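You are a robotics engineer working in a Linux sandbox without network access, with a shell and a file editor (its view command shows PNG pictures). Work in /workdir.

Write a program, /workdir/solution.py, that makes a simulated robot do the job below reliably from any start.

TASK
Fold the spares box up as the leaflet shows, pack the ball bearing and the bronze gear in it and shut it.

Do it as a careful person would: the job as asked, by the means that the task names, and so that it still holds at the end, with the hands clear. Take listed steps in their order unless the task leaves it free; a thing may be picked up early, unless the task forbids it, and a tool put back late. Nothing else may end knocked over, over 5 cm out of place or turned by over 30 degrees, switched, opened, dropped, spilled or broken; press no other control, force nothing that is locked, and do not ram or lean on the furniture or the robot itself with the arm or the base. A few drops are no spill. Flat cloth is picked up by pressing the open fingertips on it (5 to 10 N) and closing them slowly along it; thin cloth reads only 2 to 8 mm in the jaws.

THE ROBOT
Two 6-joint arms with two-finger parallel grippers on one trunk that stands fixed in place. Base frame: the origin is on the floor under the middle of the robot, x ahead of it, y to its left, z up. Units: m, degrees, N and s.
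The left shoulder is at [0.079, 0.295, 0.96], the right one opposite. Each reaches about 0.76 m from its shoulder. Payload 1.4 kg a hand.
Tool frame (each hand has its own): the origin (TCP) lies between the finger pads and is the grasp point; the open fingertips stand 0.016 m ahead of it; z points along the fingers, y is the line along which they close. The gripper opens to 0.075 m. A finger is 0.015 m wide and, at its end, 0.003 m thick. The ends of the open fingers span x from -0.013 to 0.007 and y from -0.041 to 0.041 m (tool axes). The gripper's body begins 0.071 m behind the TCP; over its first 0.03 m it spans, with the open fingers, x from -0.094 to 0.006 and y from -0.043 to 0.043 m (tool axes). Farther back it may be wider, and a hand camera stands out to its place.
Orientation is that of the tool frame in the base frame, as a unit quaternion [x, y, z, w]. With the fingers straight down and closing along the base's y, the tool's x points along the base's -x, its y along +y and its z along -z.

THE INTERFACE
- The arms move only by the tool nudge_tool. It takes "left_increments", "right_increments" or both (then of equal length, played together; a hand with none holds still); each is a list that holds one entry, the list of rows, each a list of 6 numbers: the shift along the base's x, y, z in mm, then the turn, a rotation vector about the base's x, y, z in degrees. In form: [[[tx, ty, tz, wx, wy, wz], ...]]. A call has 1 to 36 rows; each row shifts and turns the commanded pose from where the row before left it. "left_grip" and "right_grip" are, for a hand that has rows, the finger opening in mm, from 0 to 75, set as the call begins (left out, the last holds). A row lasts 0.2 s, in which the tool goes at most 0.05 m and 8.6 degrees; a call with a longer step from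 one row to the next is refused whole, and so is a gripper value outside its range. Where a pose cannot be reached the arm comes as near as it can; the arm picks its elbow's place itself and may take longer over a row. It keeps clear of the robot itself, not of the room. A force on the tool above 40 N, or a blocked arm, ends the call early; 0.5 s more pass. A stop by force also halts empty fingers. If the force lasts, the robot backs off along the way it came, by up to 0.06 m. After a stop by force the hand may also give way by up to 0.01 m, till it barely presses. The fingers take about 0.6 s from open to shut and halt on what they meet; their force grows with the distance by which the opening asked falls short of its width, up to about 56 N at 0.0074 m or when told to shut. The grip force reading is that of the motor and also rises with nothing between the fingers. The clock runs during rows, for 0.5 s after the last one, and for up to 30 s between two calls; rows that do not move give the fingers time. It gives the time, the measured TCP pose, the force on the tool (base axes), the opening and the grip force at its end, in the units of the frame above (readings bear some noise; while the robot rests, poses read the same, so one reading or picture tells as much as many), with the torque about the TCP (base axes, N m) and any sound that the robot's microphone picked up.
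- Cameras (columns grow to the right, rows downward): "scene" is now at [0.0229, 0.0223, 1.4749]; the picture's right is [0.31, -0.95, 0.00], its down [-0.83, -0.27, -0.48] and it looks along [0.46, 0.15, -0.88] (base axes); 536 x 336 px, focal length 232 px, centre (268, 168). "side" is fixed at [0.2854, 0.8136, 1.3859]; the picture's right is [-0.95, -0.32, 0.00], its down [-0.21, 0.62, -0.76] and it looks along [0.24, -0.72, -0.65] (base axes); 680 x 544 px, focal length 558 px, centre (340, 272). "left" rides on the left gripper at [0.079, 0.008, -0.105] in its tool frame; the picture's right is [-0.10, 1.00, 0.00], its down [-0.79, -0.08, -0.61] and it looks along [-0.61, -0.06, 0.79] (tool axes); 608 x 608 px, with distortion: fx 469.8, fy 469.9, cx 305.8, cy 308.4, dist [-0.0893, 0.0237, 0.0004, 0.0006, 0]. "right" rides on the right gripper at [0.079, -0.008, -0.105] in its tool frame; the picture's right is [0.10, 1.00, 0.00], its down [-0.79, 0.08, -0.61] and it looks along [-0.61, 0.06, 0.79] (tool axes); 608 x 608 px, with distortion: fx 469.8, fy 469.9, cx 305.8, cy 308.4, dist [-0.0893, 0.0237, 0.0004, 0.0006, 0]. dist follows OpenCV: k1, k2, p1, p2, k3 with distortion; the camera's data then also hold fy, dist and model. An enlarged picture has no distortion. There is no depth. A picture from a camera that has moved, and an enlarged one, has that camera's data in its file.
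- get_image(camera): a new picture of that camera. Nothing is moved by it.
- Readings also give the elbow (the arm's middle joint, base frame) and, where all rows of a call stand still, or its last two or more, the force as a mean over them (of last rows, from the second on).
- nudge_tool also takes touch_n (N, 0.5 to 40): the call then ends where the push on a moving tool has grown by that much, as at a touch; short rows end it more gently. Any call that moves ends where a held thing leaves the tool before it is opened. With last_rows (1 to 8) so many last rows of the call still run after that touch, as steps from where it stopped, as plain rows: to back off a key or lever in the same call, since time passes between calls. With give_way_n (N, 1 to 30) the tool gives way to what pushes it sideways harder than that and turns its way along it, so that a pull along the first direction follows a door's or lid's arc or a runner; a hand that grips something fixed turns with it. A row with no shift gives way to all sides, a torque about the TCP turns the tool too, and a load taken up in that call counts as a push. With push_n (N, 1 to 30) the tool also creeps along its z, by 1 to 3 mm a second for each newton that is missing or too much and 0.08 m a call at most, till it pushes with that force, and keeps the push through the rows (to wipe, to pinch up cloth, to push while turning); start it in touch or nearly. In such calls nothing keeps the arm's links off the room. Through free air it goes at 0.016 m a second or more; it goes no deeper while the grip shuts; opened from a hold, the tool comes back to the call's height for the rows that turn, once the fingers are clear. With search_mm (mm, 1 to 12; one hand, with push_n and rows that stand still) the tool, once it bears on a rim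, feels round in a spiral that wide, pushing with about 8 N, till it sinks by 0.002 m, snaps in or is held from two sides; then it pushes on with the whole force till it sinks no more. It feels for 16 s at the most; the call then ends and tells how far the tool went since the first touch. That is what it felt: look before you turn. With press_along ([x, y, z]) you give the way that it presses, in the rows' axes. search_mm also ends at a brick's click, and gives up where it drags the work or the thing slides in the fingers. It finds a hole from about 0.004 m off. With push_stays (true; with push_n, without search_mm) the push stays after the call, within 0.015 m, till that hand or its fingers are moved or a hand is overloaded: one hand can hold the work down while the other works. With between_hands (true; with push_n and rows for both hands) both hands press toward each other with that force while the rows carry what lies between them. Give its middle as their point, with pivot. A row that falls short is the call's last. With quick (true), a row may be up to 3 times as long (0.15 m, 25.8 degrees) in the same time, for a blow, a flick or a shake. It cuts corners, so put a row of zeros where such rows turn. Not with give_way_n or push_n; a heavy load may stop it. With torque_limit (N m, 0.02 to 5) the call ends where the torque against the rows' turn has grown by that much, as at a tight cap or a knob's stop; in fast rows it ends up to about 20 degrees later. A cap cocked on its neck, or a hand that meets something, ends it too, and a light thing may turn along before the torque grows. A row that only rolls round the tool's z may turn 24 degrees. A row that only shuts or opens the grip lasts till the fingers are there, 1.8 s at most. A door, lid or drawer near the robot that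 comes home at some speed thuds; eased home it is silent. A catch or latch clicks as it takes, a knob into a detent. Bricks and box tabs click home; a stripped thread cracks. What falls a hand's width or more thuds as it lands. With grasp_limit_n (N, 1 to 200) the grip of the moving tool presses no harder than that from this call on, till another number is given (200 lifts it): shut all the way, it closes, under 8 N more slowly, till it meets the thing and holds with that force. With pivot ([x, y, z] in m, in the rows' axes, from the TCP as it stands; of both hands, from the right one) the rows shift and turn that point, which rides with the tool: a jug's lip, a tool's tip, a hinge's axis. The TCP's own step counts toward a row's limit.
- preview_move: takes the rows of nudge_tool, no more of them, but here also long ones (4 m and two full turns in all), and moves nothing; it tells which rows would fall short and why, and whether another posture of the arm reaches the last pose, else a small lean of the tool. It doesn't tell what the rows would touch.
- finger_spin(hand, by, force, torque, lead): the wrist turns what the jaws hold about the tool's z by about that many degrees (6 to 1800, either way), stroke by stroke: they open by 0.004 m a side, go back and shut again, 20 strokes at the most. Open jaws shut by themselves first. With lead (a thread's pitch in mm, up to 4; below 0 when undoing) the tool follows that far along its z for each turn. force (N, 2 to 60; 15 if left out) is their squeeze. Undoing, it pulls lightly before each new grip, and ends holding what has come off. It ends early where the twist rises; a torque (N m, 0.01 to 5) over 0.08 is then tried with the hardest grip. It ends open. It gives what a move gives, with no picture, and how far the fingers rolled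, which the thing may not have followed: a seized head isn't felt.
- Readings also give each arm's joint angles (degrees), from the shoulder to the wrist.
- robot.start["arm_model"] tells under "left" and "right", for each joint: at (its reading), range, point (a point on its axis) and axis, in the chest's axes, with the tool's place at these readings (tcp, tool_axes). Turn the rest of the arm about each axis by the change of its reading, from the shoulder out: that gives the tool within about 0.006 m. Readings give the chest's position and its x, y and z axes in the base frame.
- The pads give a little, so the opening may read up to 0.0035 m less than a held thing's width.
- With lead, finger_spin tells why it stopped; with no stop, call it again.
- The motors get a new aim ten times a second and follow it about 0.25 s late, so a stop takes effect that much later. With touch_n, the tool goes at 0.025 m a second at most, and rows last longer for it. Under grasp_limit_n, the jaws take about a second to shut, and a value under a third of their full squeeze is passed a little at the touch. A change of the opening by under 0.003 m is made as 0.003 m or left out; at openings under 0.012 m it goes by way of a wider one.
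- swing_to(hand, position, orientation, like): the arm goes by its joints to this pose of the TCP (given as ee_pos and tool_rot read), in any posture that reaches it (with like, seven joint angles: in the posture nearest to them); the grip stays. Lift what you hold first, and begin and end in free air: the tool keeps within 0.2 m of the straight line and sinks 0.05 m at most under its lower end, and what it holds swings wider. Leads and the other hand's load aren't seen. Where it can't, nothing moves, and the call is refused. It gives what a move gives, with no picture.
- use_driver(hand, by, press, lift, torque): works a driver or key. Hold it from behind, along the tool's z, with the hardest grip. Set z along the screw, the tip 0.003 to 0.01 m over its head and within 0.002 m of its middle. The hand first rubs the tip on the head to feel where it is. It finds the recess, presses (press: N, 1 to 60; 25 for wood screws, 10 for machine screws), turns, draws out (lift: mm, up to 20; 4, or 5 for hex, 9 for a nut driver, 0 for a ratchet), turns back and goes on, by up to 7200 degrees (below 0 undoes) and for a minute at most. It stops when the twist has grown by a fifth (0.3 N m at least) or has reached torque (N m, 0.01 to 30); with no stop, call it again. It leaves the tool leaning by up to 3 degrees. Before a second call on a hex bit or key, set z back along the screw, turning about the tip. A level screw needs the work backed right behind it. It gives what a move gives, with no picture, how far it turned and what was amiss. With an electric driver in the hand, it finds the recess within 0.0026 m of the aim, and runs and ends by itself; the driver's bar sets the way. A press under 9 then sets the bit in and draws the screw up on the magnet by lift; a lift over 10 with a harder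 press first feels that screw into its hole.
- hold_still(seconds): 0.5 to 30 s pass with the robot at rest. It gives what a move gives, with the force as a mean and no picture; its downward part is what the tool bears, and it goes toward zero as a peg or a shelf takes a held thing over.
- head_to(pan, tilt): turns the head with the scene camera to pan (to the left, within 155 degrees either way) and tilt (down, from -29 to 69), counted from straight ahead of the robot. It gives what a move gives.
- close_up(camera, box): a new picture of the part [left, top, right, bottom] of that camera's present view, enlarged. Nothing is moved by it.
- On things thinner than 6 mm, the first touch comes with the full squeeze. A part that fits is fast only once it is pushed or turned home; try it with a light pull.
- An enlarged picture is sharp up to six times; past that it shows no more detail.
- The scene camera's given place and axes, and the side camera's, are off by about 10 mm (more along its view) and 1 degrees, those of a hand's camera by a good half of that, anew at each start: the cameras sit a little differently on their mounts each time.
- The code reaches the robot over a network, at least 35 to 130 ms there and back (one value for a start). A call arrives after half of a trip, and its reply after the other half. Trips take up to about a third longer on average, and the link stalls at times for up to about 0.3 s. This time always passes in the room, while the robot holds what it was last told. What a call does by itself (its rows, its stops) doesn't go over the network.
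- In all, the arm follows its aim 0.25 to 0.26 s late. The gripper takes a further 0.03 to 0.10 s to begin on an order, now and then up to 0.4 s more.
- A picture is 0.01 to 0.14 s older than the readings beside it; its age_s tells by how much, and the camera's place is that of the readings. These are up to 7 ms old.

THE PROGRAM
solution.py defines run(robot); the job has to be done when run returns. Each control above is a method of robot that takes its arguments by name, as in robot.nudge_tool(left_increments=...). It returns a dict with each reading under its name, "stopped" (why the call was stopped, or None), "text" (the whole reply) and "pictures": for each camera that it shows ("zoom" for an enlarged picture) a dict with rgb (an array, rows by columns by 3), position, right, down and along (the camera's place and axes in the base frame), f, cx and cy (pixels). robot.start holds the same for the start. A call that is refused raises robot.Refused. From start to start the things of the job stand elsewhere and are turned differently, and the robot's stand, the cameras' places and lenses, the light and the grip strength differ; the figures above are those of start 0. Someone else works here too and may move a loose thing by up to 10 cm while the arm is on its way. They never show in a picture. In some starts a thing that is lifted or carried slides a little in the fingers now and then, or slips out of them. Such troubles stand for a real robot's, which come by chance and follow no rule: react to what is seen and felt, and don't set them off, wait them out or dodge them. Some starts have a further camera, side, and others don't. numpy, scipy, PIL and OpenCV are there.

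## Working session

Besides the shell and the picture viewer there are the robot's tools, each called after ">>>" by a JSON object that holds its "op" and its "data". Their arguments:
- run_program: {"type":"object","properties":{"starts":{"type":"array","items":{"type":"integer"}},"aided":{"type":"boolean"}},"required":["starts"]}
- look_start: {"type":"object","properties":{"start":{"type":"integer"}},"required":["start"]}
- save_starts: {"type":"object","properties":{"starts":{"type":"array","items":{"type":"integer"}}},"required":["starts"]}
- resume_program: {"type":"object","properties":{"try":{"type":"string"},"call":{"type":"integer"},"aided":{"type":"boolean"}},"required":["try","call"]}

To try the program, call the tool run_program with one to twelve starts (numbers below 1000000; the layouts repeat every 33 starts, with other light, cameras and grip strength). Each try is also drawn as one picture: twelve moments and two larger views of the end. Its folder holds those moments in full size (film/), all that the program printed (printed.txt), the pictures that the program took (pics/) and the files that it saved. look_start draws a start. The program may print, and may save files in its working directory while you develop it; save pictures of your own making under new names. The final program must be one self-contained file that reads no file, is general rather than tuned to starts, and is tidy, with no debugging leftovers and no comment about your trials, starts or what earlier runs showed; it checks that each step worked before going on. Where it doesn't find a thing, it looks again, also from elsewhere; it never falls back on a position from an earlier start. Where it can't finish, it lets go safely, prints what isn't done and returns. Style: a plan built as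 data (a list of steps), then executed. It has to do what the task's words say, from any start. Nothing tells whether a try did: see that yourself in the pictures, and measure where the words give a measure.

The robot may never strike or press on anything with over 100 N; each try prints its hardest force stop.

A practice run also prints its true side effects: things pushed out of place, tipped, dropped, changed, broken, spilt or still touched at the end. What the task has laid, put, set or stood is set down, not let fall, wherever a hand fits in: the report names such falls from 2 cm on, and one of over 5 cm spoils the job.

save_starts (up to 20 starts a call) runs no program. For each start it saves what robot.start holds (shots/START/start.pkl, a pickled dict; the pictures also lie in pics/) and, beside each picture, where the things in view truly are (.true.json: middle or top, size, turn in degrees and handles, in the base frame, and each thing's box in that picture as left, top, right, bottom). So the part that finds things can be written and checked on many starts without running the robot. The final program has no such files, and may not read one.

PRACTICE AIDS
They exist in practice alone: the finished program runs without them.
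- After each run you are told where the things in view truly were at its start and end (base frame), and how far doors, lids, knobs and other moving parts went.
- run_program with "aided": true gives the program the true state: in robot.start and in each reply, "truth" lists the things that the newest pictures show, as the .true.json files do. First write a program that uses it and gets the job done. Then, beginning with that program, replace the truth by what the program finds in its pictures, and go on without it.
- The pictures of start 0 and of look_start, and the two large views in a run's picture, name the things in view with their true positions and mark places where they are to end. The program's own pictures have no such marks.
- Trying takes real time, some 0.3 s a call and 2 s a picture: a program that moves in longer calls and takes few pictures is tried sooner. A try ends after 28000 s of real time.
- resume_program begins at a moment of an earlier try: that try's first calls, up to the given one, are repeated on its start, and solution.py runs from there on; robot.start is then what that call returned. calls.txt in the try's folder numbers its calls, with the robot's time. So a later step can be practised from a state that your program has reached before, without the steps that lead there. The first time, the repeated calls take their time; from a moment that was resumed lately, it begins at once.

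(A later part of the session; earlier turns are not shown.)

```bash
cd /workdir; awk '/> roll/{n++} n>=1 && n<=2' runs/096_start20/log.txt | cut -c1-200 | head -90
```

```text
 484 1096 w1238   > roll  1.14 R hd -25 lean 19 az-115 | hd  60 lean 24 az  60
     f0490 s R p[  10.7 -179.9    7.9] e[ 0.7 -0.5 -0. ] r[ 0. -0.  0.] F[ -1.   5. -10.] g0.0 s43 RS 85 LS 88 RFE 92 LFE 91 FW 0 TOP 2 IW 10
     f0492 s R p[  10.  -180.1    3. ] e[ 0.1 -0.8 -0. ] r[ 0. -0.  0.] F[ -1.   5. -10.] g0.0 s44 RS 85 LS 88 RFE 92 LFE 91 FW 0 TOP 2 IW 10
     f0495 f R p[  11.6 -162.1   31.2] e[ 2.3 -0.4  0.9] r[-0. -0.  0.] F[-0.  3.  1.] g0.0 s44 RS 85 LS 88 RFE 92 LFE 91 FW 7 TOP 12 IW 21
     f0497 f R p[  10.8 -150.8   45.8] e[ 2. -0.  1.] r[ 0. -0. -0.] F[-0.  3. -0.] g0.0 s44 RS 85 LS 88 RFE 92 LFE 91 FW 11 TOP 18 IW 29
     f0499 f R p[   9.9 -132.3   59.2] e[1.8 0.2 0. ] r[ 0. -0. -0.] F[-1.  4. -5.] g0.0 s44 RS 85 LS 88 RFE 92 LFE 91 FW 19 TOP 27 IW 35
     f0501 f R p[   9.2 -115.1   66.2] e[1.8 2.8 1.3] r[ 1. -0. -0.] F[-1.  3. -5.] g19.8 s0 RS 85 LS 88 RFE 92 LFE 91 FW 33 TOP 41 IW 38
     f0503 f R p[   9.3 -105.    65.5] e[-0.3  1.3  0.9] r[-0.  0. -0.] F[-1.  5. -5.] g41.8 s0 RS 85 LS 88 RFE 92 LFE 91 FW 48 TOP 45 IW 38
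     f0505 f R p[  9.  -81.6  62.8] e[-1.1  3.8  0.7] r[1. 0. 0.] F[-1.  4. -5.] g41.8 s0 RS 85 LS 88 RFE 92 LFE 91 FW 67 TOP 47 IW 35
     f0507 f R p[  9.2 -82.   53.9] e[-0.8  3.8  0.9] r[ 1.  0. -0.] F[-0.  2. -4.] g47.9 s0 RS 85 LS 88 RFE 92 LFE 91 FW 66 TOP 55 IW 37
     f0509 f R p[  9.4 -80.7  44. ] e[-0.6  0.  -0. ] r[ 0. -0.  0.] F[-0.  4. -9.] g47.9 s1 RS 85 LS 88 RFE 92 LFE 91 FW 62 TOP 72 IW 37
     f0511 f R p[  9.  -66.1  38.9] e[-1.   0.1 -2. ] r[ 0. -0.  0.] F[-1.  2. -8.] g41.8 s0 RS 90 LS 89 RFE 109 LFE 99 FW 77 TOP 74 IW 36
     f0513 f R p[  8.5 -66.5  38.6] e[-1.5 -4.6  2.8] r[-1.  1.  0.] F[ -0.   3. -13.] g36.2 s2 RS 92 LS 90 RFE 107 LFE 98 FW 80 TOP 76 IW 37
     f0515 f R p[  8.1 -65.5  37.8] e[-1.9 -3.4  7.8] r[-0.  1.  0.] F[ -0.   3. -18.] g33.5 s8 RS 92 LS 88 RFE 107 LFE 92 FW 83 TOP 56 IW 62
     f0517 f R p[  8.2 -65.2  36.9] e[-1.8 -3.   6.9] r[-1.  0.  0.] F[ -0.   4. -20.] g33.5 s7 RS 92 LS 88 RFE 107 LFE 92 FW 84 TOP 56 IW 62
     f0519 f R p[  8.5 -64.4  35.8] e[-1.5 -2.2  5.8] r[-1.  0.  0.] F[ -0.   5. -23.] g33.5 s6 RS 92 LS 88 RFE 107 LFE 92 FW 85 TOP 55 IW 62
     f0521 f R p[  8.2 -63.1  33.9] e[-1.8  1.  11. ] r[1. 1. 0.] F[ -0.   5. -27.] g30.1 s9 RS 92 LS 88 RFE 107 LFE 92 FW 89 TOP 37 IW 84
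     f0523 f R p[  8.3 -62.2  33. ] e[-1.7  1.8 10.1] r[0. 1. 0.] F[ -0.   5. -27.] g29.5 s20 RS 92 LS 88 RFE 107 LFE 99 FW 91 TOP 35 IW 87
     f0525 f R p[  8.4 -62.3  32.8] e[-1.6  1.7  9.9] r[0. 1. 0.] F[  0.   5. -27.] g29.3 s19 RS 92 LS 88 RFE 106 LFE 99 FW 91 TOP 35 IW 87
     f0527 f R p[  8.2 -63.5  31.9] e[-1.8  1.5 15.2] r[1. 1. 0.] F[  0.   5. -28.] g27.4 s12 RS 92 LS 88 RFE 104 LFE 98 FW 91 TOP 34 IW 92
     f0529 f R p[  8.2 -63.6  31.3] e[-1.8  1.4 14.6] r[1. 1. 0.] F[ -0.   4. -27.] g27.4 s13 RS 92 LS 88 RFE 104 LFE 98 FW 91 TOP 37 IW 90
     f0531 f R p[  8.2 -63.6  30.8] e[-1.8  1.4 14.1] r[1. 1. 0.] F[ -0.   4. -27.] g27.4 s12 RS 92 LS 88 RFE 103 LFE 98 FW 91 TOP 39 IW 89
     f0533 f R p[  8.2 -63.3  30.1] e[-1.8  1.7 18.6] r[1. 1. 0.] F[ -0.   5. -28.] g27.2 s11 RS 92 LS 88 RFE 102 LFE 98 FW 91 TOP 41 IW 89
     f0535 f R p[  8.2 -63.7  29.4] e[-1.8  1.3 18. ] r[1. 1. 0.] F[ -0.   4. -28.] g26.8 s9 RS 92 LS 88 RFE 102 LFE 97 FW 91 TOP 43 IW 88
   ## STOPPED stopped in row 4 (right hand): the held thing left the tool; the commanded pose is now the measured one
     f0538 f R p[  9.3 -73.7   4.1] e[0. 0. 0.] r F[-0. -0. -1.] g26.3 s0 RS 91 LS 89 RFE 90 LFE 90 FW 89 TOP 72 IW 99
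     f0540 f R p[ 10.6 -68.8   4.6] e[ 0.6 -0.3 -6.8] r[-0. -0.  0.] F[ 0. -0.  3.] g17.3 s2 RS 90 LS 88 RFE 90 LFE 90 FW 89 TOP 68 IW 101
     f0542 f R p[ 10.8 -72.6   5.1] e[ 0.8  1.5 -6. ] r[ 0. -1. -0.] F[ 0. -2.  6.] g9.2 s14 RS 90 LS 88 RFE 90 LFE 90 FW 90 TOP 70 IW 110
     f0544 f R p[ 10.2 -73.3   5.3] e[ 0.2  0.8 -5.8] r[ 0. -0. -0.] F[ 0. -2.  9.] g9.2 s15 RS 90 LS 88 RFE 90 LFE 90 FW 90 TOP 70 IW 110
     f0552 s R p[  9.8 -71.6  54. ] e[-0.2 -0.8 -0.5] r[-0. -0. -1.] F[ 1. -2.  2.] g0.0 s44 RS 90 LS 88 RFE 90 LFE 89 FW 50 TOP 45 IW 73
 560 1187 w1376    box (397 -30 -25) d(2.6 -1.1 -0.3) RS 90/90? LS 88/88? RBE 99/97? LBE 97/93? RFE 91/91 LFE 90/91 FW 52/52 TOP 59/41! IW 43/64! ag 0.57 2.1s
 560 1187 w1376   > roll  1.01 R hd -24 lean 13 az -89 | hd  15 lean 12 az 120
     f0566 s R p[ 10.2 -85.1  56.2] e[0.2 0.4 0.8] r[ 0.  0. -0.] F[-1.  4. -7.] g74.9 s0 RS 90 LS 88 RFE 91 LFE 91 FW 52 TOP 41 IW 64
     f0568 s R p[  9.  -85.1  50.4] e[-1.   0.4 -0.1] r[-0.  0.  0.] F[-1.  4. -6.] g74.9 s0 RS 90 LS 88 RFE 91 LFE 91 FW 52 TOP 41 IW 64
     f0571 f R p[ 13.4 -66.6  51.8] e[3.4 2.9 1.3] r[ 1. -1. -0.] F[-1.  2. -4.] g74.9 s0 RS 90 LS 88 RFE 91 LFE 91 FW 58 TOP 41 IW 64
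     f0573 f R p[ 12.7 -56.   56.3] e[ 2.7  2.2 -0.3] r[ 0. -1. -0.] F[-1.  3. -3.] g75.1 s0 RS 90 LS 88 RFE 91 LFE 91 FW 74 TOP 41 IW 64
     f0575 f R p[ 12.5 -45.4  58.2] e[ 2.5  0.1 -0.6] r[ 0. -1. -0.] F[-2.  5. -3.] g75.1 s0 RS 90 LS 88 RFE 91 LFE 91 FW 91 TOP 41 IW 64
     f0577 f R p[ 11.9 -52.5  54.7] e[1.9 1.7 0.9] r[-0. -0. -0.] F[0. 1. 4.] g55.3 s1 RS 90 LS 88 RFE 92 LFE 92 FW 91 TOP 41 IW 64
     f0579 f R p[ 12.3 -60.3  50.7] e[2.3 1.7 1.5] r[ 0. -1. -0.] F[-0.  1.  3.] g37.4 s1 RS 90 LS 88 RFE 92 LFE 92 FW 91 TOP 41 IW 64
     f0581 f R p[  8.7 -62.8  40.1] e[-1.3 -0.7 -2.8] r[-0.  0.  0.] F[-2.  2. -4.] g33.8 s1 RS 90 LS 88 RFE 92 LFE 92 FW 87 TOP 43 IW 68
     f0583 f R p[  6.9 -64.   27.7] e[-3.1 -2.1 -8.1] r[-1.  0.  1.] F[-1. -0. -4.] g37.3 s0 RS 90 LS 88 RFE 91 LFE 89 FW 83 TOP 51 IW 82
     f0585 f R p[  7.  -65.7  24.7] e[-3.  -3.6 -5.2] r[-1.  0.  0.] F[-0. -1. -4.] g32.2 s1 RS 90 LS 89 RFE 90 LFE 89 FW 84 TOP 52 IW 88
     f0587 f R p[  7.8 -68.5  20.3] e[-2.2 -4.4 -2.7] r[-1.  0. -0.] F[-0. -1. -3.] g27.7 s0 RS 90 LS 89 RFE 89 LFE 89 FW 87 TOP 56 IW 96
     f0589 f R p[  9.3 -67.3  15.9] e[-0.7 -2.3 -0.8] r[-1.  0. -0.] F[-0. -1. -4.] g27.7 s1 RS 90 LS 89 RFE 89 LFE 89 FW 87 TOP 58 IW 96
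     f0591 f R p[ 10.2 -67.1  11.2] e[ 0.2 -2.1 -0.2] r[-1.  0.  0.] F[-1. -1. -4.] g25.0 s1 RS 90 LS 89 RFE 90 LFE 89 FW 88 TOP 59 IW 99
     f0593 f R p[ 12.1 -68.7   7.8] e[ 2.1 -0.2 -3.6] r[ 0. -0.  0.] F[ 0. -0.  1.] g18.7 s1 RS 90 LS 89 RFE 90 LFE 90 FW 89 TOP 63 IW 104
     f0595 f R p[ 11.7 -73.4   7.6] e[ 1.7  0.7 -3.5] r[-0. -1.  0.] F[ 0. -0.  2.] g8.8 s25 RS 90 LS 89 RFE 90 LFE 90 FW 90 TOP 65 IW 115
     f0597 f R p[ 11.5 -73.9   7.9] e[ 1.5  0.3 -3.3] r[ 0. -1.  0.] F[ 0. -1.  3.] g9.0 s26 RS 90 LS 89 RFE 90 LFE 90 FW 90 TOP 65 IW 115
     f0604 s R p[  9.6 -72.2  54.3] e[-0.4 -0.8 -0.7] r[-0.  0. -0.] F[-1. -1. -3.] g0.0 s45 RS 90 LS 88 RFE 90 LFE 89 FW 44 TOP 44 IW 76
 610 1257 w1490    box (398 -31 -25) d(3.3 -2.0 -0.2) RS 91/90? LS 86/88? RBE 98/97? LBE 96/93? RFE 91/90 LFE 90/90 FW 44/45 TOP 63/41! IW 46/68! ag 0.61 2.2s
```

```bash
cd /workdir; for s in 21 22; do echo "#### $s"; grep -v "^     f[01]" runs/096_start$s/log.txt | grep -v "> slide\|> act" | cut -c1-150 | sed 's/ag 0.*//; s/ RBE [-0-9/?!]* LBE [-0-9/?!]*//; s/ hd.*//; s/d([^)]*)//' | awk '/== fold the near/{p=1} p'; done
```

```text
#### 21
 192  348 w 390 == fold the near side
 192  348 w 390   > pinch LS 1.07 R
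 211  384 w 438    box (420 -37 327)  LS 14/18 
 211  384 w 439   > fold LS 25 1.02 L
 234  461 w 539    box (421 -38 327)  LS 87/90 LBE -20/-22 LFE -23/-22 
 234  461 w 539 == fold the far side
 234  461 w 539    place 1.07 (400 -35 -25) 0s
 244  487 w 569    box (405 -38 335)  LS 84/86 LBE -20/-22 LFE -24/-22 
 244  487 w 569   > pinch RS 1.07 R
 262  521 w 609    box (403 -35 334)  RS 3/0 LS 84/86 LBE -20/-22 LFE -23/-22 
 262  521 w 609   > pinch RS 1.07 R
 282  558 w 650    box (400 -31 333)  RS 8/6 LS 84/86 LBE -20/-22 LFE -24/-22 
 282  558 w 650   > pinch RS 1.07 R
 300  596 w 684    box (399 -30 333)  RS 32/26 LS 84/86 LBE -20/-22 LFE -24/-22 
 300  596 w 685   > fold RS 25 1.02 R
 329  681 w 764    box (398 -30 333)  RS 85/85 LS 84/86 RFE -11/-9 LFE -24/-22 
 329  681 w 764 == turn in the left front ear
 329  681 w 766    place 1.08 (400 35 25) 1s
 339  706 w 796    box (406 37 385)  RS 86/85 LS 82/83 RFE -10/-9? LFE -22/-22 
 339  706 w 797   > fold_ear  1.08 R
 356  762 w 865    box (405 37 385)  RS 85/85 LS 76/77 RFE -10/-9? LFE 96/95 
 356  762 w 865 == turn in the right front ear
 356  762 w 868    place 0.96 (400 -35 -25) 1s
 366  788 w 898    box (403 -31 335)  RS 84/85 LS 74/76 RFE -10/-9 LFE 94/94 
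 366  788 w 898   > fold_ear  1.04 R
 383  844 w 964    box (403 -31 335)  RS 73/73 LS 77/79 RFE 93/93 LFE 94/94 
 383  844 w 964 == turn in the left back ear
 383  844 w 965   > fold_ear  0.96 L
 400  900 w1030    box (402 -31 335)  RS 72/73 LS 72/74 RFE 93/93 LFE 94/94 
 400  900 w1030 == turn in the right back ear
 400  900 w1032    place 0.86 (400 35 25) 1s
 410  927 w1060    box (405 33 385)  RS 73/73 LS 70/73 RFE 94/93? LFE 96/94 
 410  927 w1061   > fold_ear  0.86 L
 429  985 w1128    box (405 34 385)  RS 73/72? LS 70/73 RFE 93/93? LFE 96/94 
 429  985 w1128 == bend the wall top
 429  985 w1128   > pinch TOP 0.74 R
 448 1023 w1170    box (405 35 385)  RS 83/83 LS 70/73 RFE 94/94? LFE 96/94 TOP 7/3 
 448 1023 w1170   > pinch TOP 0.78 R
 467 1060 w1211    box (403 39 385)  RS 83/83 LS 70/73 RFE 94/93? LFE 95/94 TOP 9/4 
 467 1060 w1211   > pinch TOP 0.78 R
 485 1098 w1242    box (400 44 386)  RS 86/86 LS 70/73 RFE 94/94? LFE 95/94 TOP 15/6! IW 0/4 
 485 1098 w1242 == roll the front wall over the ears
 485 1098 w1242 == set the left side upright
 485 1098 w1243   > fold LS 97 1 0.87 R
 508 1145 w1285    box (401 44 386)  RS 86/86 LS 90/90 RFE 94/93? LFE 95/94 TOP 12/6 IW 0/4 
 508 1145 w1287    place 1.02 (400 -35 -25) 1s
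 518 1170 w1311    box (405 -35 335)  RS 86/86 LS 88/89 RFE 93/93 LFE 95/94 TOP 5/6 IW 0/4 
 518 1170 w1311   > roll  0.98 R
 602 1273 w1486    box (406 -35 335)  RS 88/86 LS 88/90 RFE 91/90 LFE 92/91 FW 54/53 TOP 70/49! IW 43/61! 
 602 1273 w1486   > roll  1.02 R
 653 1347 w1589    box (407 -35 335)  RS 88/86 LS 88/90 RFE 90/91 LFE 90/92 FW 56/53 TOP 53/49 IW 67/63 
 653 1347 w1589   > roll  0.92 R
   ## heard: click, click
 702 1418 w1685    box (409 -34 336)  TOP 92/87 IW 86/92 
 702 1418 w1685 == fold the right lid wing
 702 1418 w1685    place 1.08 (482 -140 25) 0s
 712 1443 w1711    box (479 -143 385)  TOP 92/87 IW 86/92 
 712 1443 w1711   > pinch RW 1.08 L
 730 1479 w1748    box (478 -144 385)  TOP 92/87 IW 86/92 RW 20/17 
 730 1479 w1749   > fold RW 22 1.02 L
 752 1551 w1822    box (478 -144 385)  TOP 92/86 IW 86/93 RW 91/91 
 752 1551 w1822 == fold the left lid wing
 752 1551 w1822   > pinch LW 0.94 L
 771 1588 w1858    box (481 -144 384)  TOP 92/86 IW 86/93 RW 91/91 LW 14/18 
 771 1588 w1859   > pinch LW 0.94 L
 789 1624 w1896    box (480 -144 385)  TOP 92/86 IW 86/93 RW 91/91 LW 29/31 
 789 1624 w1898   > fold LW 22 0.87 R
 810 1693 w1968    box (480 -144 384)  TOP 92/86 IW 86/93 RW 91/91 LW 99/98 
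 810 1693 w1968 == fold the lid flap
 810 1693 w1969    place 0.94 (482 -210 25) 1s
 820 1717 w1990    box (481 -210 385)  TOP 92/86 IW 86/93 RW 92/91? LW 98/98 
 820 1717 w1990   > pinch FLAP 0.94 R
 838 1752 w2025    box (482 -213 385)  TOP 92/86 IW 86/93 FLAP 3/17! RW 92/91? LW 98/98 
 838 1752 w2025   > pinch FLAP 0.94 R
   ## STOPPED stopped in row 2 (right hand): the held thing left the tool; the commanded pose is now the measured one
 855 1783 w2057    box (482 -214 385)  TOP 92/86 IW 86/93 FLAP 7/19! RW 93/91? LW 98/98 
 855 1783 w2057   > pinch FLAP 0.94 R
 878 1826 w2098    box (482 -213 385)  TOP 92/86 IW 86/93 FLAP 21/31! RW 92/91? LW 98/98 
 878 1826 w2099   > fold FLAP 1 1.18 L
 902 1877 w2151    box (482 -213 385)  TOP 92/86 IW 86/93 FLAP 52/55 RW 93/91? LW 97/98 
 902 1877 w2151 == raise the back wall
 902 1877 w2153    place 0.87 (430 -35 -12) 2s
 913 1906 w2176    box (433 -38 347)  TOP 92/86 IW 86/93 FLAP 54/55 RW 93/91 LW 96/98 
 913 1906 w2178   > lift_lid  0.81 L
 933 1965 w2251    box (434 -37 348)  TOP 92/86 IW 86/93 BW 33/32 FLAP 53/54 RW 92/90 LW 96/98 
 933 1965 w2251 == pack the ball bearing
 933 1965 w2252   > take ball bearing 1.24 R
 963 2019 w2317    things gear [ 459. -416.    0.] d[-13. -18.   0.] ring [407. -27.   3.] d[-12. -15.   0.]
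 964 2019 w2319    box (434 -37 348)  TOP 92/86 IW 86/93 BW 33/32 FLAP 54/54 RW 91/90 LW 97/98 
 964 2019 w2319 == pack the bronze gear
 964 2019 w2320   > take bronze gear 1.23 R
 994 2073 w2376    things gear [467. -41.   3.] d[-13. -15.   0.] ring [407. -27.   3.] d[-12. -15.   0.]
 995 2073 w2378    box (434 -37 348)  TOP 92/86 IW 86/93 BW 33/32 FLAP 54/54 RW 91/90 LW 97/98 
 995 2073 w2378 == shut the lid
 995 2073 w2380   > shut  0.95 L
1057 2192 w2578    box (434 -37 347)  TOP 92/86 IW 86/93 BW 89/87 LID 92/95 FLAP 87/84 RW 90/89? LW 90/96 
ALL DONE
1058 2192 w2581 box [447, -24, 1] -13.0 RS 90 LS 90 RFE 90 LFE 90 FW 89 TOP 86 IW 93 BW 87 LID 95 FLAP 84 RW 89? LW 96
wall 19:51:42
#### 22
 228  407 w 458 == fold the near side
 228  407 w 458   > pinch LS 0.94 L
 248  443 w 503    box (417 39 15)  LS 7/11 
 248  443 w 503   > pinch LS 0.94 L
 267  480 w 545    box (420 40 16)  LS 20/23 
 267  480 w 546   > fold LS 25 0.87 R
 294  561 w 647    box (422 41 16)  LS 81/84 LBE 2/0 
 294  561 w 647   > fold LS 25 1.01 R
 317  643 w 726    box (423 41 16)  LS 88/91 LBE -24/-27 LFE -28/-27 
 317  643 w 726 == fold the far side
 317  643 w 726    place 1.17 (400 35 25) 0s
 327  663 w 744    box (405 37 25)  LS 85/87 LBE -26/-27 LFE -28/-27 
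 327  663 w 744   > pinch RS 1.17 L
 351  705 w 787    box (403 36 25)  RS 8/6? LS 85/87 LBE -26/-27 LFE -28/-27 
 351  705 w 787   > pinch RS 1.17 L
 369  746 w 833    box (399 34 24)  RS 16/12? LS 85/87 LBE -26/-27 LFE -26/-27 
 369  746 w 835   > fold RS 25 0.87 L
 395  834 w 942    box (398 33 24)  RS 90/88 LS 85/87? RFE -19/-18? LFE -27/-27 
 395  834 w 942 == turn in the left front ear
 395  834 w 943   > fold_ear  1.08 R
 414  893 w1016    box (399 33 24)  RS 90/88 LS 76/79? RFE -19/-18? LFE 101/99 
 414  893 w1016 == turn in the right front ear
 414  893 w1017   > fold_ear  0.81 R
 434  953 w1082    box (398 33 24)  RS 77/76 LS 78/81? RFE 90/90? LFE 101/99 
 434  953 w1082 == turn in the left back ear
 434  953 w1084    place 1.05 (400 -35 -25) 1s
 444  980 w1109    box (401 -32 -25)  RS 77/76 LS 76/79 RFE 90/90 LFE 97/99 
 444  980 w1110   > fold_ear  0.96 L
 461 1036 w1176    box (401 -32 -25)  RS 77/76 LS 70/74 RFE 90/90 LFE 97/99 
 461 1036 w1176 == turn in the right back ear
 461 1036 w1192    place 0.84 (370 35 12) 14s
 471 1075 w1223    box (372 33 13)  RS 77/76? LS 71/74 RFE 90/90? LFE 100/99 
 471 1075 w1223   > fold_ear  0.84 L
 489 1135 w1276    box (372 33 12)  RS 73/72? LS 71/74 RFE 90/90? LFE 100/99 
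 489 1135 w1276 == bend the wall top
 489 1135 w1276   > pinch TOP 0.78 R
   ## STOPPED stopped in row 1 (right hand): the held thing left the tool; the commanded pose is now the measured one
 510 1172 w1313    box (371 38 12)  RS 74/74? LS 71/74 RFE 90/90? LFE 99/99 TOP 4/3 
 510 1172 w1313   > pinch TOP 0.78 R
 527 1204 w1348    box (370 42 13)  RS 75/74? LS 71/74 RFE 90/90? LFE 99/98 TOP 3/4 
 527 1204 w1348   > pinch TOP 0.78 R
 549 1244 w1393    box (369 45 13)  RS 76/75? LS 71/74 RFE 90/90? LFE 99/98 TOP 4/5 
 549 1244 w1393 NOT DONE bend the wall top
 549 1244 w1393 == roll the front wall over the ears
 549 1244 w1393 == set the right side upright
 549 1244 w1393   > fold RS 97 1 1.23 L
 569 1290 w1451    box (369 45 13)  RS 90/89? LS 71/74 RFE 90/90? LFE 99/98 TOP 4/5 
 569 1290 w1451 == set the left side upright
 569 1290 w1452   > fold LS 97 1 0.71 L
 584 1331 w1497    box (369 45 13)  RS 90/89 LS 90/92 RFE 90/90? LFE 99/98 TOP 4/5 
 584 1331 w1498   > roll  0.86 R
 645 1418 w1609    box (370 45 13)  RS 90/89? LS 90/92 RFE 86/86? LFE 99/98 FW 3/5 TOP 33/34 
 645 1418 w1610   > roll  0.86 R
   ## STOPPED stopped in row 14 (right hand): the held thing left the tool; the commanded pose is now the measured one
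 724 1524 w1755    box (370 46 13)  RS 88/87? LS 90/91 RFE 90/90? LFE 100/99 FW 9/9 TOP 42/78! IW 42/1! 
 724 1524 w1757    place 0.98 (400 -35 -25) 1s
 735 1552 w1781    box (400 -33 -26)  RS 88/87 LS 89/90 RFE 89/90 LFE 97/99 FW 9/9 TOP 43/78! IW 39/1! 
 735 1552 w1781   > roll  0.82 R
   ## heard: click, click
 787 1625 w1880    box (402 -31 -25)  
 787 1625 w1880 == fold the right lid wing
 787 1625 w1880    place 1.17 (482 -140 25) 0s
 800 1652 w1906    box (475 -139 25)  
 800 1652 w1906   > pinch RW 1.17 L
 823 1694 w1945    box (475 -139 25)  RW 12/7 
 823 1694 w1945   > pinch RW 1.17 L
 843 1734 w1984    box (474 -140 25)  RW 24/28 
 843 1734 w1985   > fold RW 22 1.04 L
 868 1814 w2066    box (474 -140 25)  RW 98/99 
 868 1814 w2066 == fold the left lid wing
 868 1814 w2066   > pinch LW 1.17 L
 886 1850 w2101    box (473 -140 25)  RW 98/98 LW 5/9? 
 886 1850 w2101   > pinch LW 1.17 L
 904 1886 w2134    box (477 -139 25)  RW 100/98 LW 22/28 
 904 1886 w2136   > fold LW 22 0.87 R
 931 1963 w2208    box (478 -139 25)  RW 100/98 LW 95/96 
 931 1963 w2208 == fold the lid flap
 931 1963 w2208   > pinch FLAP 0.94 R
 949 2000 w2251    box (478 -141 25)  FLAP 8/17! RW 101/98 LW 94/96 
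 949 2000 w2251   > pinch FLAP 0.94 R
   ## STOPPED stopped in row 1 (right hand): the held thing left the tool; the commanded pose is now the measured one
 972 2040 w2290    box (478 -141 25)  FLAP 12/19 RW 101/98 LW 94/96 
 972 2040 w2290   > pinch FLAP 0.94 R
   ## STOPPED stopped in row 4 (right hand): the held thing left the tool; the commanded pose is now the measured one
 993 2076 w2323    box (477 -140 25)  FLAP 12/18 RW 100/98 LW 95/96 
 993 2076 w2324   > fold FLAP 1 1.18 L
1016 2126 w2383    box (477 -140 25)  FLAP 56/55 RW 100/98 LW 95/96 
1016 2126 w2383 == raise the back wall
1016 2126 w2386    place 0.89 (430 -35 -12) 2s
1026 2152 w2411    box (431 -38 -13)  FLAP 52/55 RW 100/98 LW 95/96 
1026 2152 w2414   > lift_lid  0.86 L
1045 2209 w2473    box (431 -37 -12)  BW 35/32 FLAP 52/53 RW 99/98 LW 96/96 
1045 2209 w2473 == pack the ball bearing
1045 2209 w2474   > take ball bearing 0.90 R
1075 2262 w2525    things gear [ 428. -384.    0.] d[16. 14.  0.] ring [405. -27.   3.] d[ 9. 12.  0.]
1076 2262 w2526    box (430 -37 -13)  BW 35/32 LID -2/0 FLAP 53/53 RW 99/98 LW 96/96 
1076 2262 w2526 == pack the bronze gear
1076 2262 w2527   > take bronze gear 1.15 R
1105 2313 w2582    things gear [465. -42.   3.] d[ 8. 14.  0.] ring [405. -27.   3.] d[ 9. 12.  0.]
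1106 2313 w2584    box (430 -37 -13)  BW 35/32 LID -2/0 FLAP 54/53 RW 99/98 LW 96/96 
1106 2313 w2584 == shut the lid
1106 2313 w2586   > shut  0.93 L
1170 2433 w2789    box (429 -37 -13)  BW 89/87 LID 92/95 FLAP 86/84 RW 90/98? LW 90/96 
ALL DONE
1171 2433 w2791 box [421, -49, 1] -14.0 RS 90 LS 91 RFE 90 LFE 90 FW 89 TOP 95 IW 84 BW 87 LID 95 FLAP 84 RW 98? LW 96
wall 19:55:13
```

```bash
cd /workdir; f(){ awk '/> roll/{p=1} /== fold the right lid/{p=0} p' runs/096_start$1/log.txt | sed 's/ r\[[^]]*\]//; s/ RS [0-9]* LS [0-9]*//; s/^ *//; s/  */ /g; s/\[ /[/g' | cut -c1-130; }; echo '### 21'; f 21; echo '### 23'; f 23
```

```text
### 21
518 1170 w1311 > roll 0.98 R hd -25 lean 19 az-115 | hd -54 lean 36 az 90
f0525 s R p[1.1 -178.8 7.5] e[0.7 0.8 -0.4] F[1. 0. -1.] g0.0 s44 RFE 93 LFE 94 FW 0 TOP 6 IW 4
f0533 s R p[2.4 -179. 4. ] e[2. 0.5 1.1] F[-0. 2. -6.] g0.0 s44 RFE 93 LFE 94 FW 0 TOP 6 IW 4
f0536 f R p[2.3 -164. 31. ] e[3. -2.1 1. ] F[-0. 2. 2.] g0.0 s44 RFE 93 LFE 94 FW 7 TOP 17 IW 13
f0538 f R p[1.9 -151. 47.3] e[3.1 0. 2.7] F[-1. 3. -0.] g0.0 s44 RFE 93 LFE 94 FW 11 TOP 27 IW 20
f0540 f R p[-0.1 -130.9 57.7] e[1.7 2. -1.2] F[-1. 2. -2.] g0.0 s44 RFE 93 LFE 94 FW 16 TOP 46 IW 21
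f0542 f R p[-0.8 -115.1 66.2] e[1.7 3.1 1.3] F[-1. 2. -3.] g19.8 s0 RFE 93 LFE 94 FW 33 TOP 57 IW 21
f0544 f R p[-1.5 -105.6 65. ] e[-1.1 1. 0.5] F[-1. 4. -3.] g41.6 s0 RFE 93 LFE 94 FW 46 TOP 64 IW 20
f0546 f R p[-1.8 -84.1 62. ] e[-1.9 1.7 -0.2] F[-1. 4. -3.] g41.6 s0 RFE 93 LFE 94 FW 64 TOP 66 IW 18
f0548 f R p[-1.8 -82.1 53.9] e[-1.8 3.7 0.9] F[-0. 1. -4.] g47.6 s0 RFE 93 LFE 94 FW 65 TOP 74 IW 18
f0550 f R p[-1.4 -78.8 43.8] e[-1.4 2. -0.2] F[-0. 3. -8.] g47.8 s1 RFE 97 LFE 94 FW 64 TOP 88 IW 18
f0552 f R p[-1.4 -66.8 39.1] e[-1.4 -0.7 -1.7] F[-0. 2. -8.] g41.9 s0 RFE 110 LFE 100 FW 77 TOP 90 IW 18
f0554 f R p[-1.7 -66.5 39.6] e[-1.7 -4.6 3.8] F[-0. 2. -12.] g37.7 s11 RFE 111 LFE 95 FW 80 TOP 87 IW 21
f0556 f R p[-1.8 -64.8 39. ] e[-1.8 -2.6 9.1] F[0. 1. -17.] g34.5 s12 RFE 112 LFE 95 FW 85 TOP 51 IW 64
f0558 f R p[-1.7 -64.1 38.4] e[-1.7 -2. 8.5] F[0. 3. -20.] g34.5 s11 RFE 112 LFE 95 FW 86 TOP 51 IW 64
f0560 f R p[-1.6 -63.4 37.9] e[-1.6 -1.3 8. ] F[0. 3. -23.] g34.5 s12 RFE 112 LFE 95 FW 86 TOP 51 IW 64
f0562 f R p[-1.7 -62.4 37. ] e[-1.7 1.6 14. ] F[0. 3. -24.] g31.5 s17 RFE 111 LFE 95 FW 90 TOP 33 IW 84
f0564 f R p[-1.7 -61.9 36.7] e[-1.7 2.1 13.7] F[0. 3. -25.] g31.3 s16 RFE 111 LFE 95 FW 91 TOP 32 IW 84
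f0566 f R p[-1.7 -61.8 36.5] e[-1.7 2.2 13.5] F[0. 3. -25.] g31.3 s16 RFE 111 LFE 102 FW 91 TOP 32 IW 84
f0568 f R p[-1.9 -62.2 35.9] e[-1.9 2.9 19.2] F[0. 3. -27.] g30.6 s24 RFE 111 LFE 106 FW 91 TOP 31 IW 87
f0570 f R p[-1.9 -62.2 35.9] e[-1.9 2.9 19.2] F[0. 2. -27.] g30.4 s23 RFE 110 LFE 106 FW 91 TOP 31 IW 87
f0572 f R p[-1.8 -62.3 35.7] e[-1.8 2.7 19.1] F[0. 2. -26.] g30.1 s21 RFE 110 LFE 106 FW 91 TOP 31 IW 88
f0574 f R p[-2. -62.1 35.5] e[-2. 2.9 24. ] F[0. 2. -27.] g29.9 s20 RFE 109 LFE 106 FW 91 TOP 31 IW 88
f0576 f R p[-2. -62.2 35.4] e[-2. 2.8 24. ] F[0. 3. -27.] g29.9 s20 RFE 109 LFE 106 FW 91 TOP 32 IW 88
f0578 f R p[-1.9 -62.3 35.2] e[-1.9 2.7 23.8] F[0. 3. -27.] g29.9 s20 RFE 108 LFE 106 FW 91 TOP 32 IW 88
f0581 f R p[-2.3 -62.5 33.8] e[-2.3 2.5 22.3] F[0. 3. -31.] g29.7 s19 RFE 108 LFE 105 FW 91 TOP 33 IW 88
f0584 f R p[-3.2 -63.9 29.5] e[-3.2 1.1 18. ] F[0. 4. -36.] g29.4 s17 RFE 107 LFE 105 FW 91 TOP 34 IW 88
f0586 f R p[-1.3 -68. 33.4] e[-1.3 0.5 22. ] F[1. 2. -9.] g19.8 s7 RFE 97 LFE 97 FW 91 TOP 45 IW 98
f0588 f R p[-0.9 -73.2 27.1] e[-0.9 0.9 15.9] F[1. 2. -10.] g9.4 s26 RFE 90 LFE 90 FW 90 TOP 70 IW 108
f0590 f R p[-0.7 -73.3 27.1] e[-0.7 0.8 15.9] F[1. 2. -10.] g9.2 s26 RFE 90 LFE 90 FW 90 TOP 70 IW 108
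f0596 s R p[1.1 -70.4 54.9] e[1.1 0.4 0.4] F[-0. -0. -2.] g0.0 s40 RFE 88 LFE 90 FW 54 TOP 50 IW 62
602 1273 w1486 box (406 -35 335) d(-12.9 -15.0 0.0) RS 88/86 LS 88/90 RBE 96/95? LBE 94/94 RFE 91/90 LFE 92/91 FW 54/53 TOP 70/49!
602 1273 w1486 > roll 1.02 R hd -24 lean 13 az -88 | hd 44 lean 12 az 90
f0610 s R p[9.9 -84.7 57.6] e[-0.1 -0.3 1.3] F[-1. 4. -6.] g75.0 s0 RFE 90 LFE 91 FW 53 TOP 49 IW 61
f0612 s R p[9.6 -84.7 51.9] e[-0.4 -0.3 0.6] F[-1. 3. -6.] g75.0 s0 RFE 90 LFE 91 FW 53 TOP 49 IW 61
f0615 f R p[12.7 -67.2 52.8] e[2.7 1.2 1.5] F[-1. 2. -4.] g75.0 s1 RFE 90 LFE 91 FW 59 TOP 49 IW 61
f0617 f R p[11.8 -55.4 57.5] e[1.8 2.2 0.6] F[-1. 3. -3.] g75.0 s1 RFE 90 LFE 91 FW 78 TOP 49 IW 61
f0619 f R p[12.2 -46.1 58.5] e[2.2 -0.6 -0.3] F[-2. 5. -3.] g75.0 s0 RFE 93 LFE 91 FW 91 TOP 49 IW 61
f0621 f R p[10.9 -54.1 53.8] e[0.9 0. 0.1] F[0. 3. 3.] g55.2 s1 RFE 94 LFE 94 FW 91 TOP 49 IW 61
f0623 f R p[10.6 -61.7 50.2] e[0.6 0.3 1. ] F[0. 3. 2.] g37.5 s1 RFE 95 LFE 96 FW 91 TOP 49 IW 61
f0625 f R p[9.4 -62.8 39.5] e[-0.6 -0.8 -3.3] F[-1. 3. -5.] g33.6 s1 RFE 93 LFE 95 FW 90 TOP 49 IW 61
f0627 f R p[7.7 -63.2 24. ] e[-2.3 -1.3 -11.7] F[-1. 0. -4.] g34.0 s0 RFE 89 LFE 93 FW 87 TOP 59 IW 78
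f0629 f R p[8.3 -64.9 22.5] e[-1.7 -2.8 -7.4] F[-1. -0. -4.] g32.0 s0 RFE 89 LFE 91 FW 87 TOP 61 IW 80
f0631 f R p[9. -66.3 21. ] e[-1. -2.3 -2. ] F[-0. -1. -4.] g28.3 s0 RFE 89 LFE 91 FW 88 TOP 64 IW 84
f0633 f R p[9.3 -67.8 17.7] e[-0.7 -2.8 1. ] F[-1. -1. -6.] g24.4 s1 RFE 89 LFE 91 FW 88 TOP 67 IW 89
f0635 f R p[9. -67.7 13.3] e[-1. -2.7 1.9] F[-0. -0. -4.] g24.4 s1 RFE 89 LFE 91 FW 88 TOP 68 IW 90
f0637 f R p[10.1 -70. 10.3] e[0.1 -1.5 -1. ] F[1. 0. -0.] g19.3 s1 RFE 90 LFE 90 FW 88 TOP 72 IW 94
f0639 f R p[10.1 -73.9 10.7] e[0.1 0.2 -0.5] F[1. 0. -2.] g8.7 s33 RFE 90 LFE 90 FW 90 TOP 69 IW 111
f0641 f R p[10.2 -74. 10.7] e[0.2 0.1 -0.5] F[1. 0. -2.] g8.7 s33 RFE 90 LFE 90 FW 90 TOP 69 IW 111
f0647 s R p[10.7 -70.9 55.3] e[0.7 0.6 0.3] F[-1. -0. -2.] g0.0 s44 RFE 88 LFE 90 FW 53 TOP 49 IW 63
653 1347 w1589 box (407 -35 335) d(-13.1 -15.7 -0.1) RS 88/86 LS 88/90 RBE 95/95? LBE 94/94 RFE 90/91 LFE 90/92 FW 56/53 TOP 53/49
653 1347 w1589 > roll 0.92 R hd -24 lean 13 az -88 | hd 15 lean 12 az 90
f0659 s R p[9.9 -84. 57.6] e[-0.1 -0.6 0.5] F[-1. 4. -7.] g74.7 s0 RFE 91 LFE 92 FW 53 TOP 49 IW 63
f0661 s R p[10.3 -83.6 52.9] e[0.3 -0.3 0.8] F[-1. 4. -7.] g74.7 s0 RFE 91 LFE 92 FW 53 TOP 49 IW 63
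f0664 f R p[12.7 -66.2 54. ] e[2.7 1.1 1.9] F[-1. 2. -4.] g74.7 s0 RFE 91 LFE 92 FW 60 TOP 49 IW 63
f0666 f R p[12.1 -54.8 58.2] e[2.1 2.1 1.1] F[-1. 4. -4.] g74.7 s1 RFE 91 LFE 92 FW 78 TOP 49 IW 63
f0668 f R p[12.1 -45.7 59.1] e[2.1 -0.2 0.4] F[-1. 5. -4.] g75.0 s2 RFE 93 LFE 92 FW 91 TOP 49 IW 63
f0670 f R p[11.8 -53. 54.4] e[1.8 1.2 0.7] F[0. 3. 2.] g55.2 s1 RFE 94 LFE 94 FW 91 TOP 49 IW 63
f0672 f R p[12.3 -60. 50.9] e[2.3 2. 1.7] F[-0. 3. 2.] g37.5 s1 RFE 94 LFE 95 FW 91 TOP 49 IW 63
f0674 f R p[9.1 -62.7 38. ] e[-0.9 -0.6 -4.8] F[-1. 3. -5.] g33.8 s1 RFE 93 LFE 95 FW 86 TOP 50 IW 66
f0676 f R p[7. -62.2 25. ] e[-3. -0.3 -10.8] F[-1. -0. -4.] g34.3 s1 RFE 89 LFE 92 FW 86 TOP 57 IW 78
f0678 f R p[6.9 -64.5 23.3] e[-3.1 -2.4 -6.7] F[-0. -1. -4.] g30.4 s1 RFE 89 LFE 92 FW 87 TOP 60 IW 82
f0680 f R p[8. -65.9 20.9] e[-2. -1.9 -2.1] F[-0. -1. -4.] g27.6 s0 RFE 89 LFE 91 FW 87 TOP 64 IW 86
f0682 f R p[9.2 -68.1 15.1] e[-0.8 -3.1 -1.6] F[-0. -1. -4.] g27.6 s1 RFE 89 LFE 90 FW 88 TOP 67 IW 89
f0684 f R p[10.2 -65.9 13.1] e[0.2 -0.9 1.6] F[-0. -1. -4.] g27.6 s0 RFE 89 LFE 90 FW 88 TOP 67 IW 89
f0686 f R p[11.3 -68.6 10.2] e[1.3 -0.1 -1.2] F[0. 0. -2.] g17.3 s1 RFE 90 LFE 90 FW 89 TOP 71 IW 98
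f0688 f R p[11.3 -72.5 10.3] e[1.3 1.7 -0.8] F[1. -0. -0.] g9.2 s15 RFE 90 LFE 90 FW 90 TOP 69 IW 111
f0690 f R p[11. -72.9 10.4] e[1. 1.2 -0.8] F[1. -0. 1.] g9.2 s15 RFE 90 LFE 90 FW 90 TOP 69 IW 111
f0696 s R p[9.5 -70.3 54.7] e[-0.5 0.1 -0.4] F[-2. -0. -6.] g0.0 s41 RFE 90 LFE 90 FW 90 TOP 77 IW 102
## heard: click, click
702 1418 w1685 box (409 -34 336) d(-13.2 -14.3 -0.1) RBE 96/95? LBE 95/94 TOP 92/87 IW 86/92 ag 0.64 2.2s
### 23
825 1846 w2012 > roll 0.74 R hd 26 lean 19 az -64 | hd-135 lean 12 az 120
f0831 s R p[11.3 -179.7 8.1] e[1.5 -0.5 0.1] F[0. 3. -5.] g0.0 s44 RFE 93 LFE 94 FW 0 TOP 5 IW 3
f0833 s R p[10.8 -179.8 3.2] e[0.9 -0.5 0.2] F[0. 2. -3.] g0.0 s44 RFE 93 LFE 94 FW 0 TOP 5 IW 3
f0836 f R p[10.9 -161.8 32.3] e[1.6 -0.1 1.9] F[0. 4. 1.] g0.0 s44 RFE 93 LFE 94 FW 8 TOP 15 IW 11
f0838 f R p[10.7 -151.9 47.1] e[1.8 -1.2 2.2] F[-1. 4. -3.] g0.0 s43 RFE 93 LFE 94 FW 14 TOP 21 IW 15
f0840 f R p[10.1 -138.1 57.9] e[2. -5.6 -1.3] F[-1. 4. -4.] g0.0 s44 RFE 93 LFE 94 FW 17 TOP 33 IW 19
f0842 f R p[8.9 -114.5 63. ] e[1.5 3.2 -2. ] F[-1. 3. -3.] g19.8 s0 RFE 93 LFE 94 FW 23 TOP 70 IW 18
f0844 f R p[9.6 -94.3 63.3] e[0. 11.8 -1.2] F[-0. 2. -1.] g41.8 s0 RFE 93 LFE 94 FW 6 TOP 35 IW 7
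f0846 f R p[4.5 -81.7 59.3] e[-5.5 3.6 -2.8] F[-0. 3. -5.] g41.8 s0 RFE 93 LFE 94 FW 6 TOP 35 IW 7
f0848 f R p[8.2 -87.2 48.3] e[-1.8 -1.5 -4.7] F[0. 1. -2.] g47.7 s0 RFE 93 LFE 94 FW 6 TOP 35 IW 7
f0850 f R p[8.4 -81.6 38.7] e[-1.6 -0.8 -5.3] F[-0. 3. -6.] g47.7 s0 RFE 93 LFE 94 FW 6 TOP 35 IW 7
f0852 f R p[8.3 -63.3 36.7] e[-1.7 2.9 -4.1] F[0. 1. -4.] g41.8 s0 RFE 93 LFE 94 FW 6 TOP 35 IW 7
f0854 f R p[9.5 -66.8 25.8] e[-0.5 -4.9 -9.9] F[-1. 0. -2.] g35.7 s0 RFE 93 LFE 94 FW 6 TOP 35 IW 7
f0856 f R p[8.7 -66.8 19.7] e[-1.3 -4.7 -10.2] F[-1. 0. -4.] g31.9 s0 RFE 93 LFE 94 FW 6 TOP 35 IW 7
f0858 f R p[7. -67.6 14.4] e[-3. -3.5 -8.5] F[-1. 0. -3.] g27.9 s0 RFE 93 LFE 94 FW 6 TOP 35 IW 7
f0860 f R p[5.8 -69.3 7.2] e[-4.2 -4.2 -9.5] F[0. 0. -7.] g27.9 s0 RFE 93 LFE 94 FW 5 TOP 35 IW 7
f0862 f R p[8. -68.1 6.6] e[-2. -3.1 -4.9] F[1. 1. -5.] g24.8 s0 RFE 93 LFE 94 FW 4 TOP 35 IW 7
f0864 f R p[9.3 -68.9 6.9] e[-0.7 -0.4 -4.4] F[1. -0. -1.] g18.9 s0 RFE 93 LFE 94 FW 4 TOP 35 IW 7
f0866 f R p[10.9 -76.3 7.6] e[0.9 -2.2 -3.5] F[0. 0. -2.] g7.7 s0 RFE 86 LFE 94 FW 4 TOP 35 IW 7
f0868 f R p[8.4 -76.5 8.9] e[-1.6 -2.4 -2.2] F[1. 0. -1.] g7.7 s0 RFE 85 LFE 94 FW 4 TOP 35 IW 7
f0879 s R p[13.4 -73. 56.3] e[3.4 1. 1.8] F[-1. 1. -1.] g0.0 s44 RFE 84 LFE 94 FW 4 TOP 35 IW 7
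885 1935 w2126 box (401 38 386) d(14.6 0.0 0.8) RS 93/92? LS 87/88? RBE 97/96 LBE 93/94 RFE 84/84? LFE 96/94 FW 2/4? TOP 39/35 IW 
885 1935 w2127 place 1.02 (400 -35 -25) 1s
885 1935 w2127 > slide 1.28 L hd -98 lean 3 az 172 
897 1963 w2156 box (401 -34 335) d(15.3 0.6 0.6) RS 93/92 LS 86/87? RBE 98/96? LBE 96/94 RFE 84/84 LFE 95/94 FW 2/4 TOP 40/34 IW 2
897 1963 w2157 > roll 1.02 R hd -23 lean 20 az -97 | hd 76 lean 24 az 60
f0903 s R p[5.7 -167.5 28.7] e[0.2 -0.1 0.5] F[-2. 4. -8.] g0.0 s44 RFE 84 LFE 94 FW 4 TOP 34 IW 7
f0906 s R p[5.8 -166.8 22.5] e[0.3 0.5 -0.7] F[-2. 4. -9.] g0.0 s44 RFE 84 LFE 94 FW 4 TOP 34 IW 7
f0909 f R p[11. -131.6 50.8] e[4.5 8.7 4.2] F[0. 0. 2.] g0.0 s44 RFE 84 LFE 94 FW 18 TOP 50 IW 10
f0911 f R p[8.8 -123.6 56.9] e[3.1 2.6 1.6] F[-1. 2. -2.] g0.0 s44 RFE 84 LFE 94 FW 20 TOP 58 IW 11
f0913 f R p[6.1 -114.3 61.2] e[-0.2 -5. -2.4] F[-1. 2. -3.] g0.0 s44 RFE 84 LFE 94 FW 21 TOP 67 IW 13
f0915 f R p[5.1 -100.4 64.5] e[-1.5 0.5 1.2] F[-1. 2. -4.] g20.1 s0 RFE 84 LFE 94 FW 15 TOP 75 IW 15
f0917 f R p[4.4 -99.3 57.1] e[-2.2 -6.8 -1.8] F[-2. 6. -7.] g42.2 s1 RFE 84 LFE 94 FW 11 TOP 71 IW 13
f0919 f R p[4.2 -98.8 44.6] e[-5.8 -13.1 -8.4] F[0. 5. -2.] g48.4 s1 RFE 84 LFE 94 FW 9 TOP 71 IW 12
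f0921 f R p[5.8 -92. 38.5] e[-4.2 -11.3 -5.4] F[-0. 7. -5.] g48.4 s1 RFE 84 LFE 94 FW 5 TOP 92 IW 14
f0923 f R p[9.5 -62.8 38.7] e[-0.5 3.3 -2.2] F[-0. 4. -5.] g41.5 s1 RFE 100 LFE 99 FW 12 TOP 133 IW 14
f0925 f R p[17.9 -50.6 30.4] e[7.9 11.3 -5.3] F[-1. -0. -3.] g35.7 s0 RFE 98 LFE 95 FW 8 TOP 70 IW 6
f0927 f R p[13.6 -62.6 24. ] e[3.6 -0.4 -5.9] F[-1. -0. -3.] g31.6 s0 RFE 93 LFE 95 FW 8 TOP 70 IW 6
f0929 f R p[11.3 -66. 19.1] e[1.3 -2. -3.9] F[-1. -0. -3.] g27.6 s0 RFE 93 LFE 95 FW 8 TOP 70 IW 6
f0931 f R p[10.3 -69.8 12.8] e[0.3 -4.7 -3.9] F[-1. -0. -2.] g27.6 s0 RFE 93 LFE 95 FW 8 TOP 70 IW 6
f0933 f R p[10.4 -65.5 9.4] e[0.4 -0.5 -2. ] F[-1. -0. -2.] g27.6 s0 RFE 93 LFE 95 FW 8 TOP 70 IW 6
f0935 f R p[10.9 -70.1 7.4] e[0.9 -1.6 -3.9] F[1. 0. 1.] g18.6 s0 RFE 93 LFE 95 FW 8 TOP 70 IW 6
f0937 f R p[11.7 -74.8 9.3] e[1.7 -0.7 -1.9] F[0. 0. -1.] g7.1 s0 RFE 90 LFE 95 FW 8 TOP 70 IW 6
f0939 f R p[11.4 -75.3 10.1] e[1.4 -1.2 -1. ] F[0. 0. 1.] g7.1 s0 RFE 89 LFE 95 FW 8 TOP 70 IW 6
f0946 s R p[9.8 -72.7 54.3] e[-0.2 0. -0.8] F[-1. -0. -2.] g0.0 s42 RFE 88 LFE 95 FW 5 TOP 70 IW 6
952 2038 w2262 box (401 -33 335) d(15.3 0.8 0.5) RS 91/90 LS 86/87 RBE 98/96? LBE 96/94 RFE 88/88 LFE 95/95 FW 0/5 TOP 79/70! IW 2
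952 2038 w2262 > roll 1.09 R hd -25 lean 12 az-115 | hd 44 lean 12 az 90
f0960 s R p[1.2 -99.7 25.1] e[1.2 0.8 0.4] F[1. -3. 2.] g75.0 s0 RFE 88 LFE 95 FW 5 TOP 70 IW 6
f0963 s R p[-0.1 -100.7 21.2] e[-0.1 -0.2 1.4] F[-1. 6. -8.] g75.0 s0 RFE 88 LFE 95 FW 5 TOP 70 IW 6
f0966 f R p[0.8 -86.7 21.6] e[0.8 -2.1 1.8] F[-1. 5. -7.] g75.0 s0 RFE 88 LFE 95 FW 7 TOP 70 IW 6
f0968 f R p[-0.4 -79.2 38.4] e[-0.4 -6.1 -8.9] F[-0. 3. 1.] g75.0 s0 RFE 88 LFE 95 FW 31 TOP 70 IW 6
f0970 f R p[-0.5 -44.3 57.4] e[-0.5 1.2 -1.3] F[-1. 4. -0.] g75.0 s0 RFE 90 LFE 95 FW 90 TOP 69 IW 6
f0972 f R p[-1.4 -52.2 55.8] e[-1.4 2. 2. ] F[1. 3. 4.] g55.2 s2 RFE 95 LFE 95 FW 91 TOP 69 IW 6
f0974 f R p[-1.8 -59.5 52.1] e[-1.8 2.4 2.9] F[1. 2. 3.] g37.5 s1 RFE 96 LFE 96 FW 91 TOP 69 IW 6
f0976 f R p[-1.3 -59.9 43.1] e[-1.3 2.1 0.3] F[-0. 3. -5.] g33.8 s1 RFE 96 LFE 96 FW 91 TOP 84 IW 9
f0978 f R p[1.4 -58.9 32.2] e[1.4 3. -3.6] F[-0. 0. -6.] g36.9 s0 RFE 94 LFE 94 FW 91 TOP 98 IW 15
## STOPPED stopped in row 4 (right hand): the held thing left the tool; the commanded pose is now the measured one
f0981 f R p[1.5 -60.3 31.5] e[0. 0. 0.] r F[-0. -1. 1.] g32.2 s2 RFE 92 LFE 93 FW 91 TOP 99 IW 24
f0983 f R p[1.8 -63.7 20.1] e[1.8 0.3 -2.9] F[0. -1. -4.] g26.7 s2 RFE 91 LFE 91 FW 91 TOP 99 IW 47
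f0985 f R p[1.9 -65.6 13.4] e[1.9 -0.5 -3.3] F[-0. -2. -3.] g27.3 s1 RFE 90 LFE 90 FW 90 TOP 99 IW 55
f0987 f R p[1.4 -65.1 11.3] e[1.4 -0.1 -0.1] F[-0. -2. -2.] g25.4 s5 RFE 90 LFE 90 FW 90 TOP 98 IW 57
## STOPPED stopped in row 5 (right hand): the held thing left the tool; the commanded pose is now the measured one
f0990 f R p[1.2 -69.3 12.2] e[0. 0. 0.] r F[-0. -0. 1.] g18.9 s0 RFE 90 LFE 90 FW 89 TOP 71 IW 102
f0992 f R p[2.3 -72.1 12.2] e[2.3 2. 1.1] F[0. -1. -2.] g9.0 s24 RFE 90 LFE 90 FW 90 TOP 74 IW 106
f0994 f R p[2.2 -72.2 12.1] e[2.2 1.9 1. ] F[0. -2. -1.] g9.3 s25 RFE 90 LFE 90 FW 90 TOP 74 IW 106
## heard: click, click
f1002 s R p[-0.1 -70.1 54.7] e[-0.1 -0.5 0.2] F[0. 1. -3.] g0.0 s41 RFE 90 LFE 90 FW 89 TOP 81 IW 98
1010 2120 w2379 box (401 -31 335) d(15.1 0.9 0.5) RBE 98/96? LBE 96/94 ag 0.62 1.9s
```

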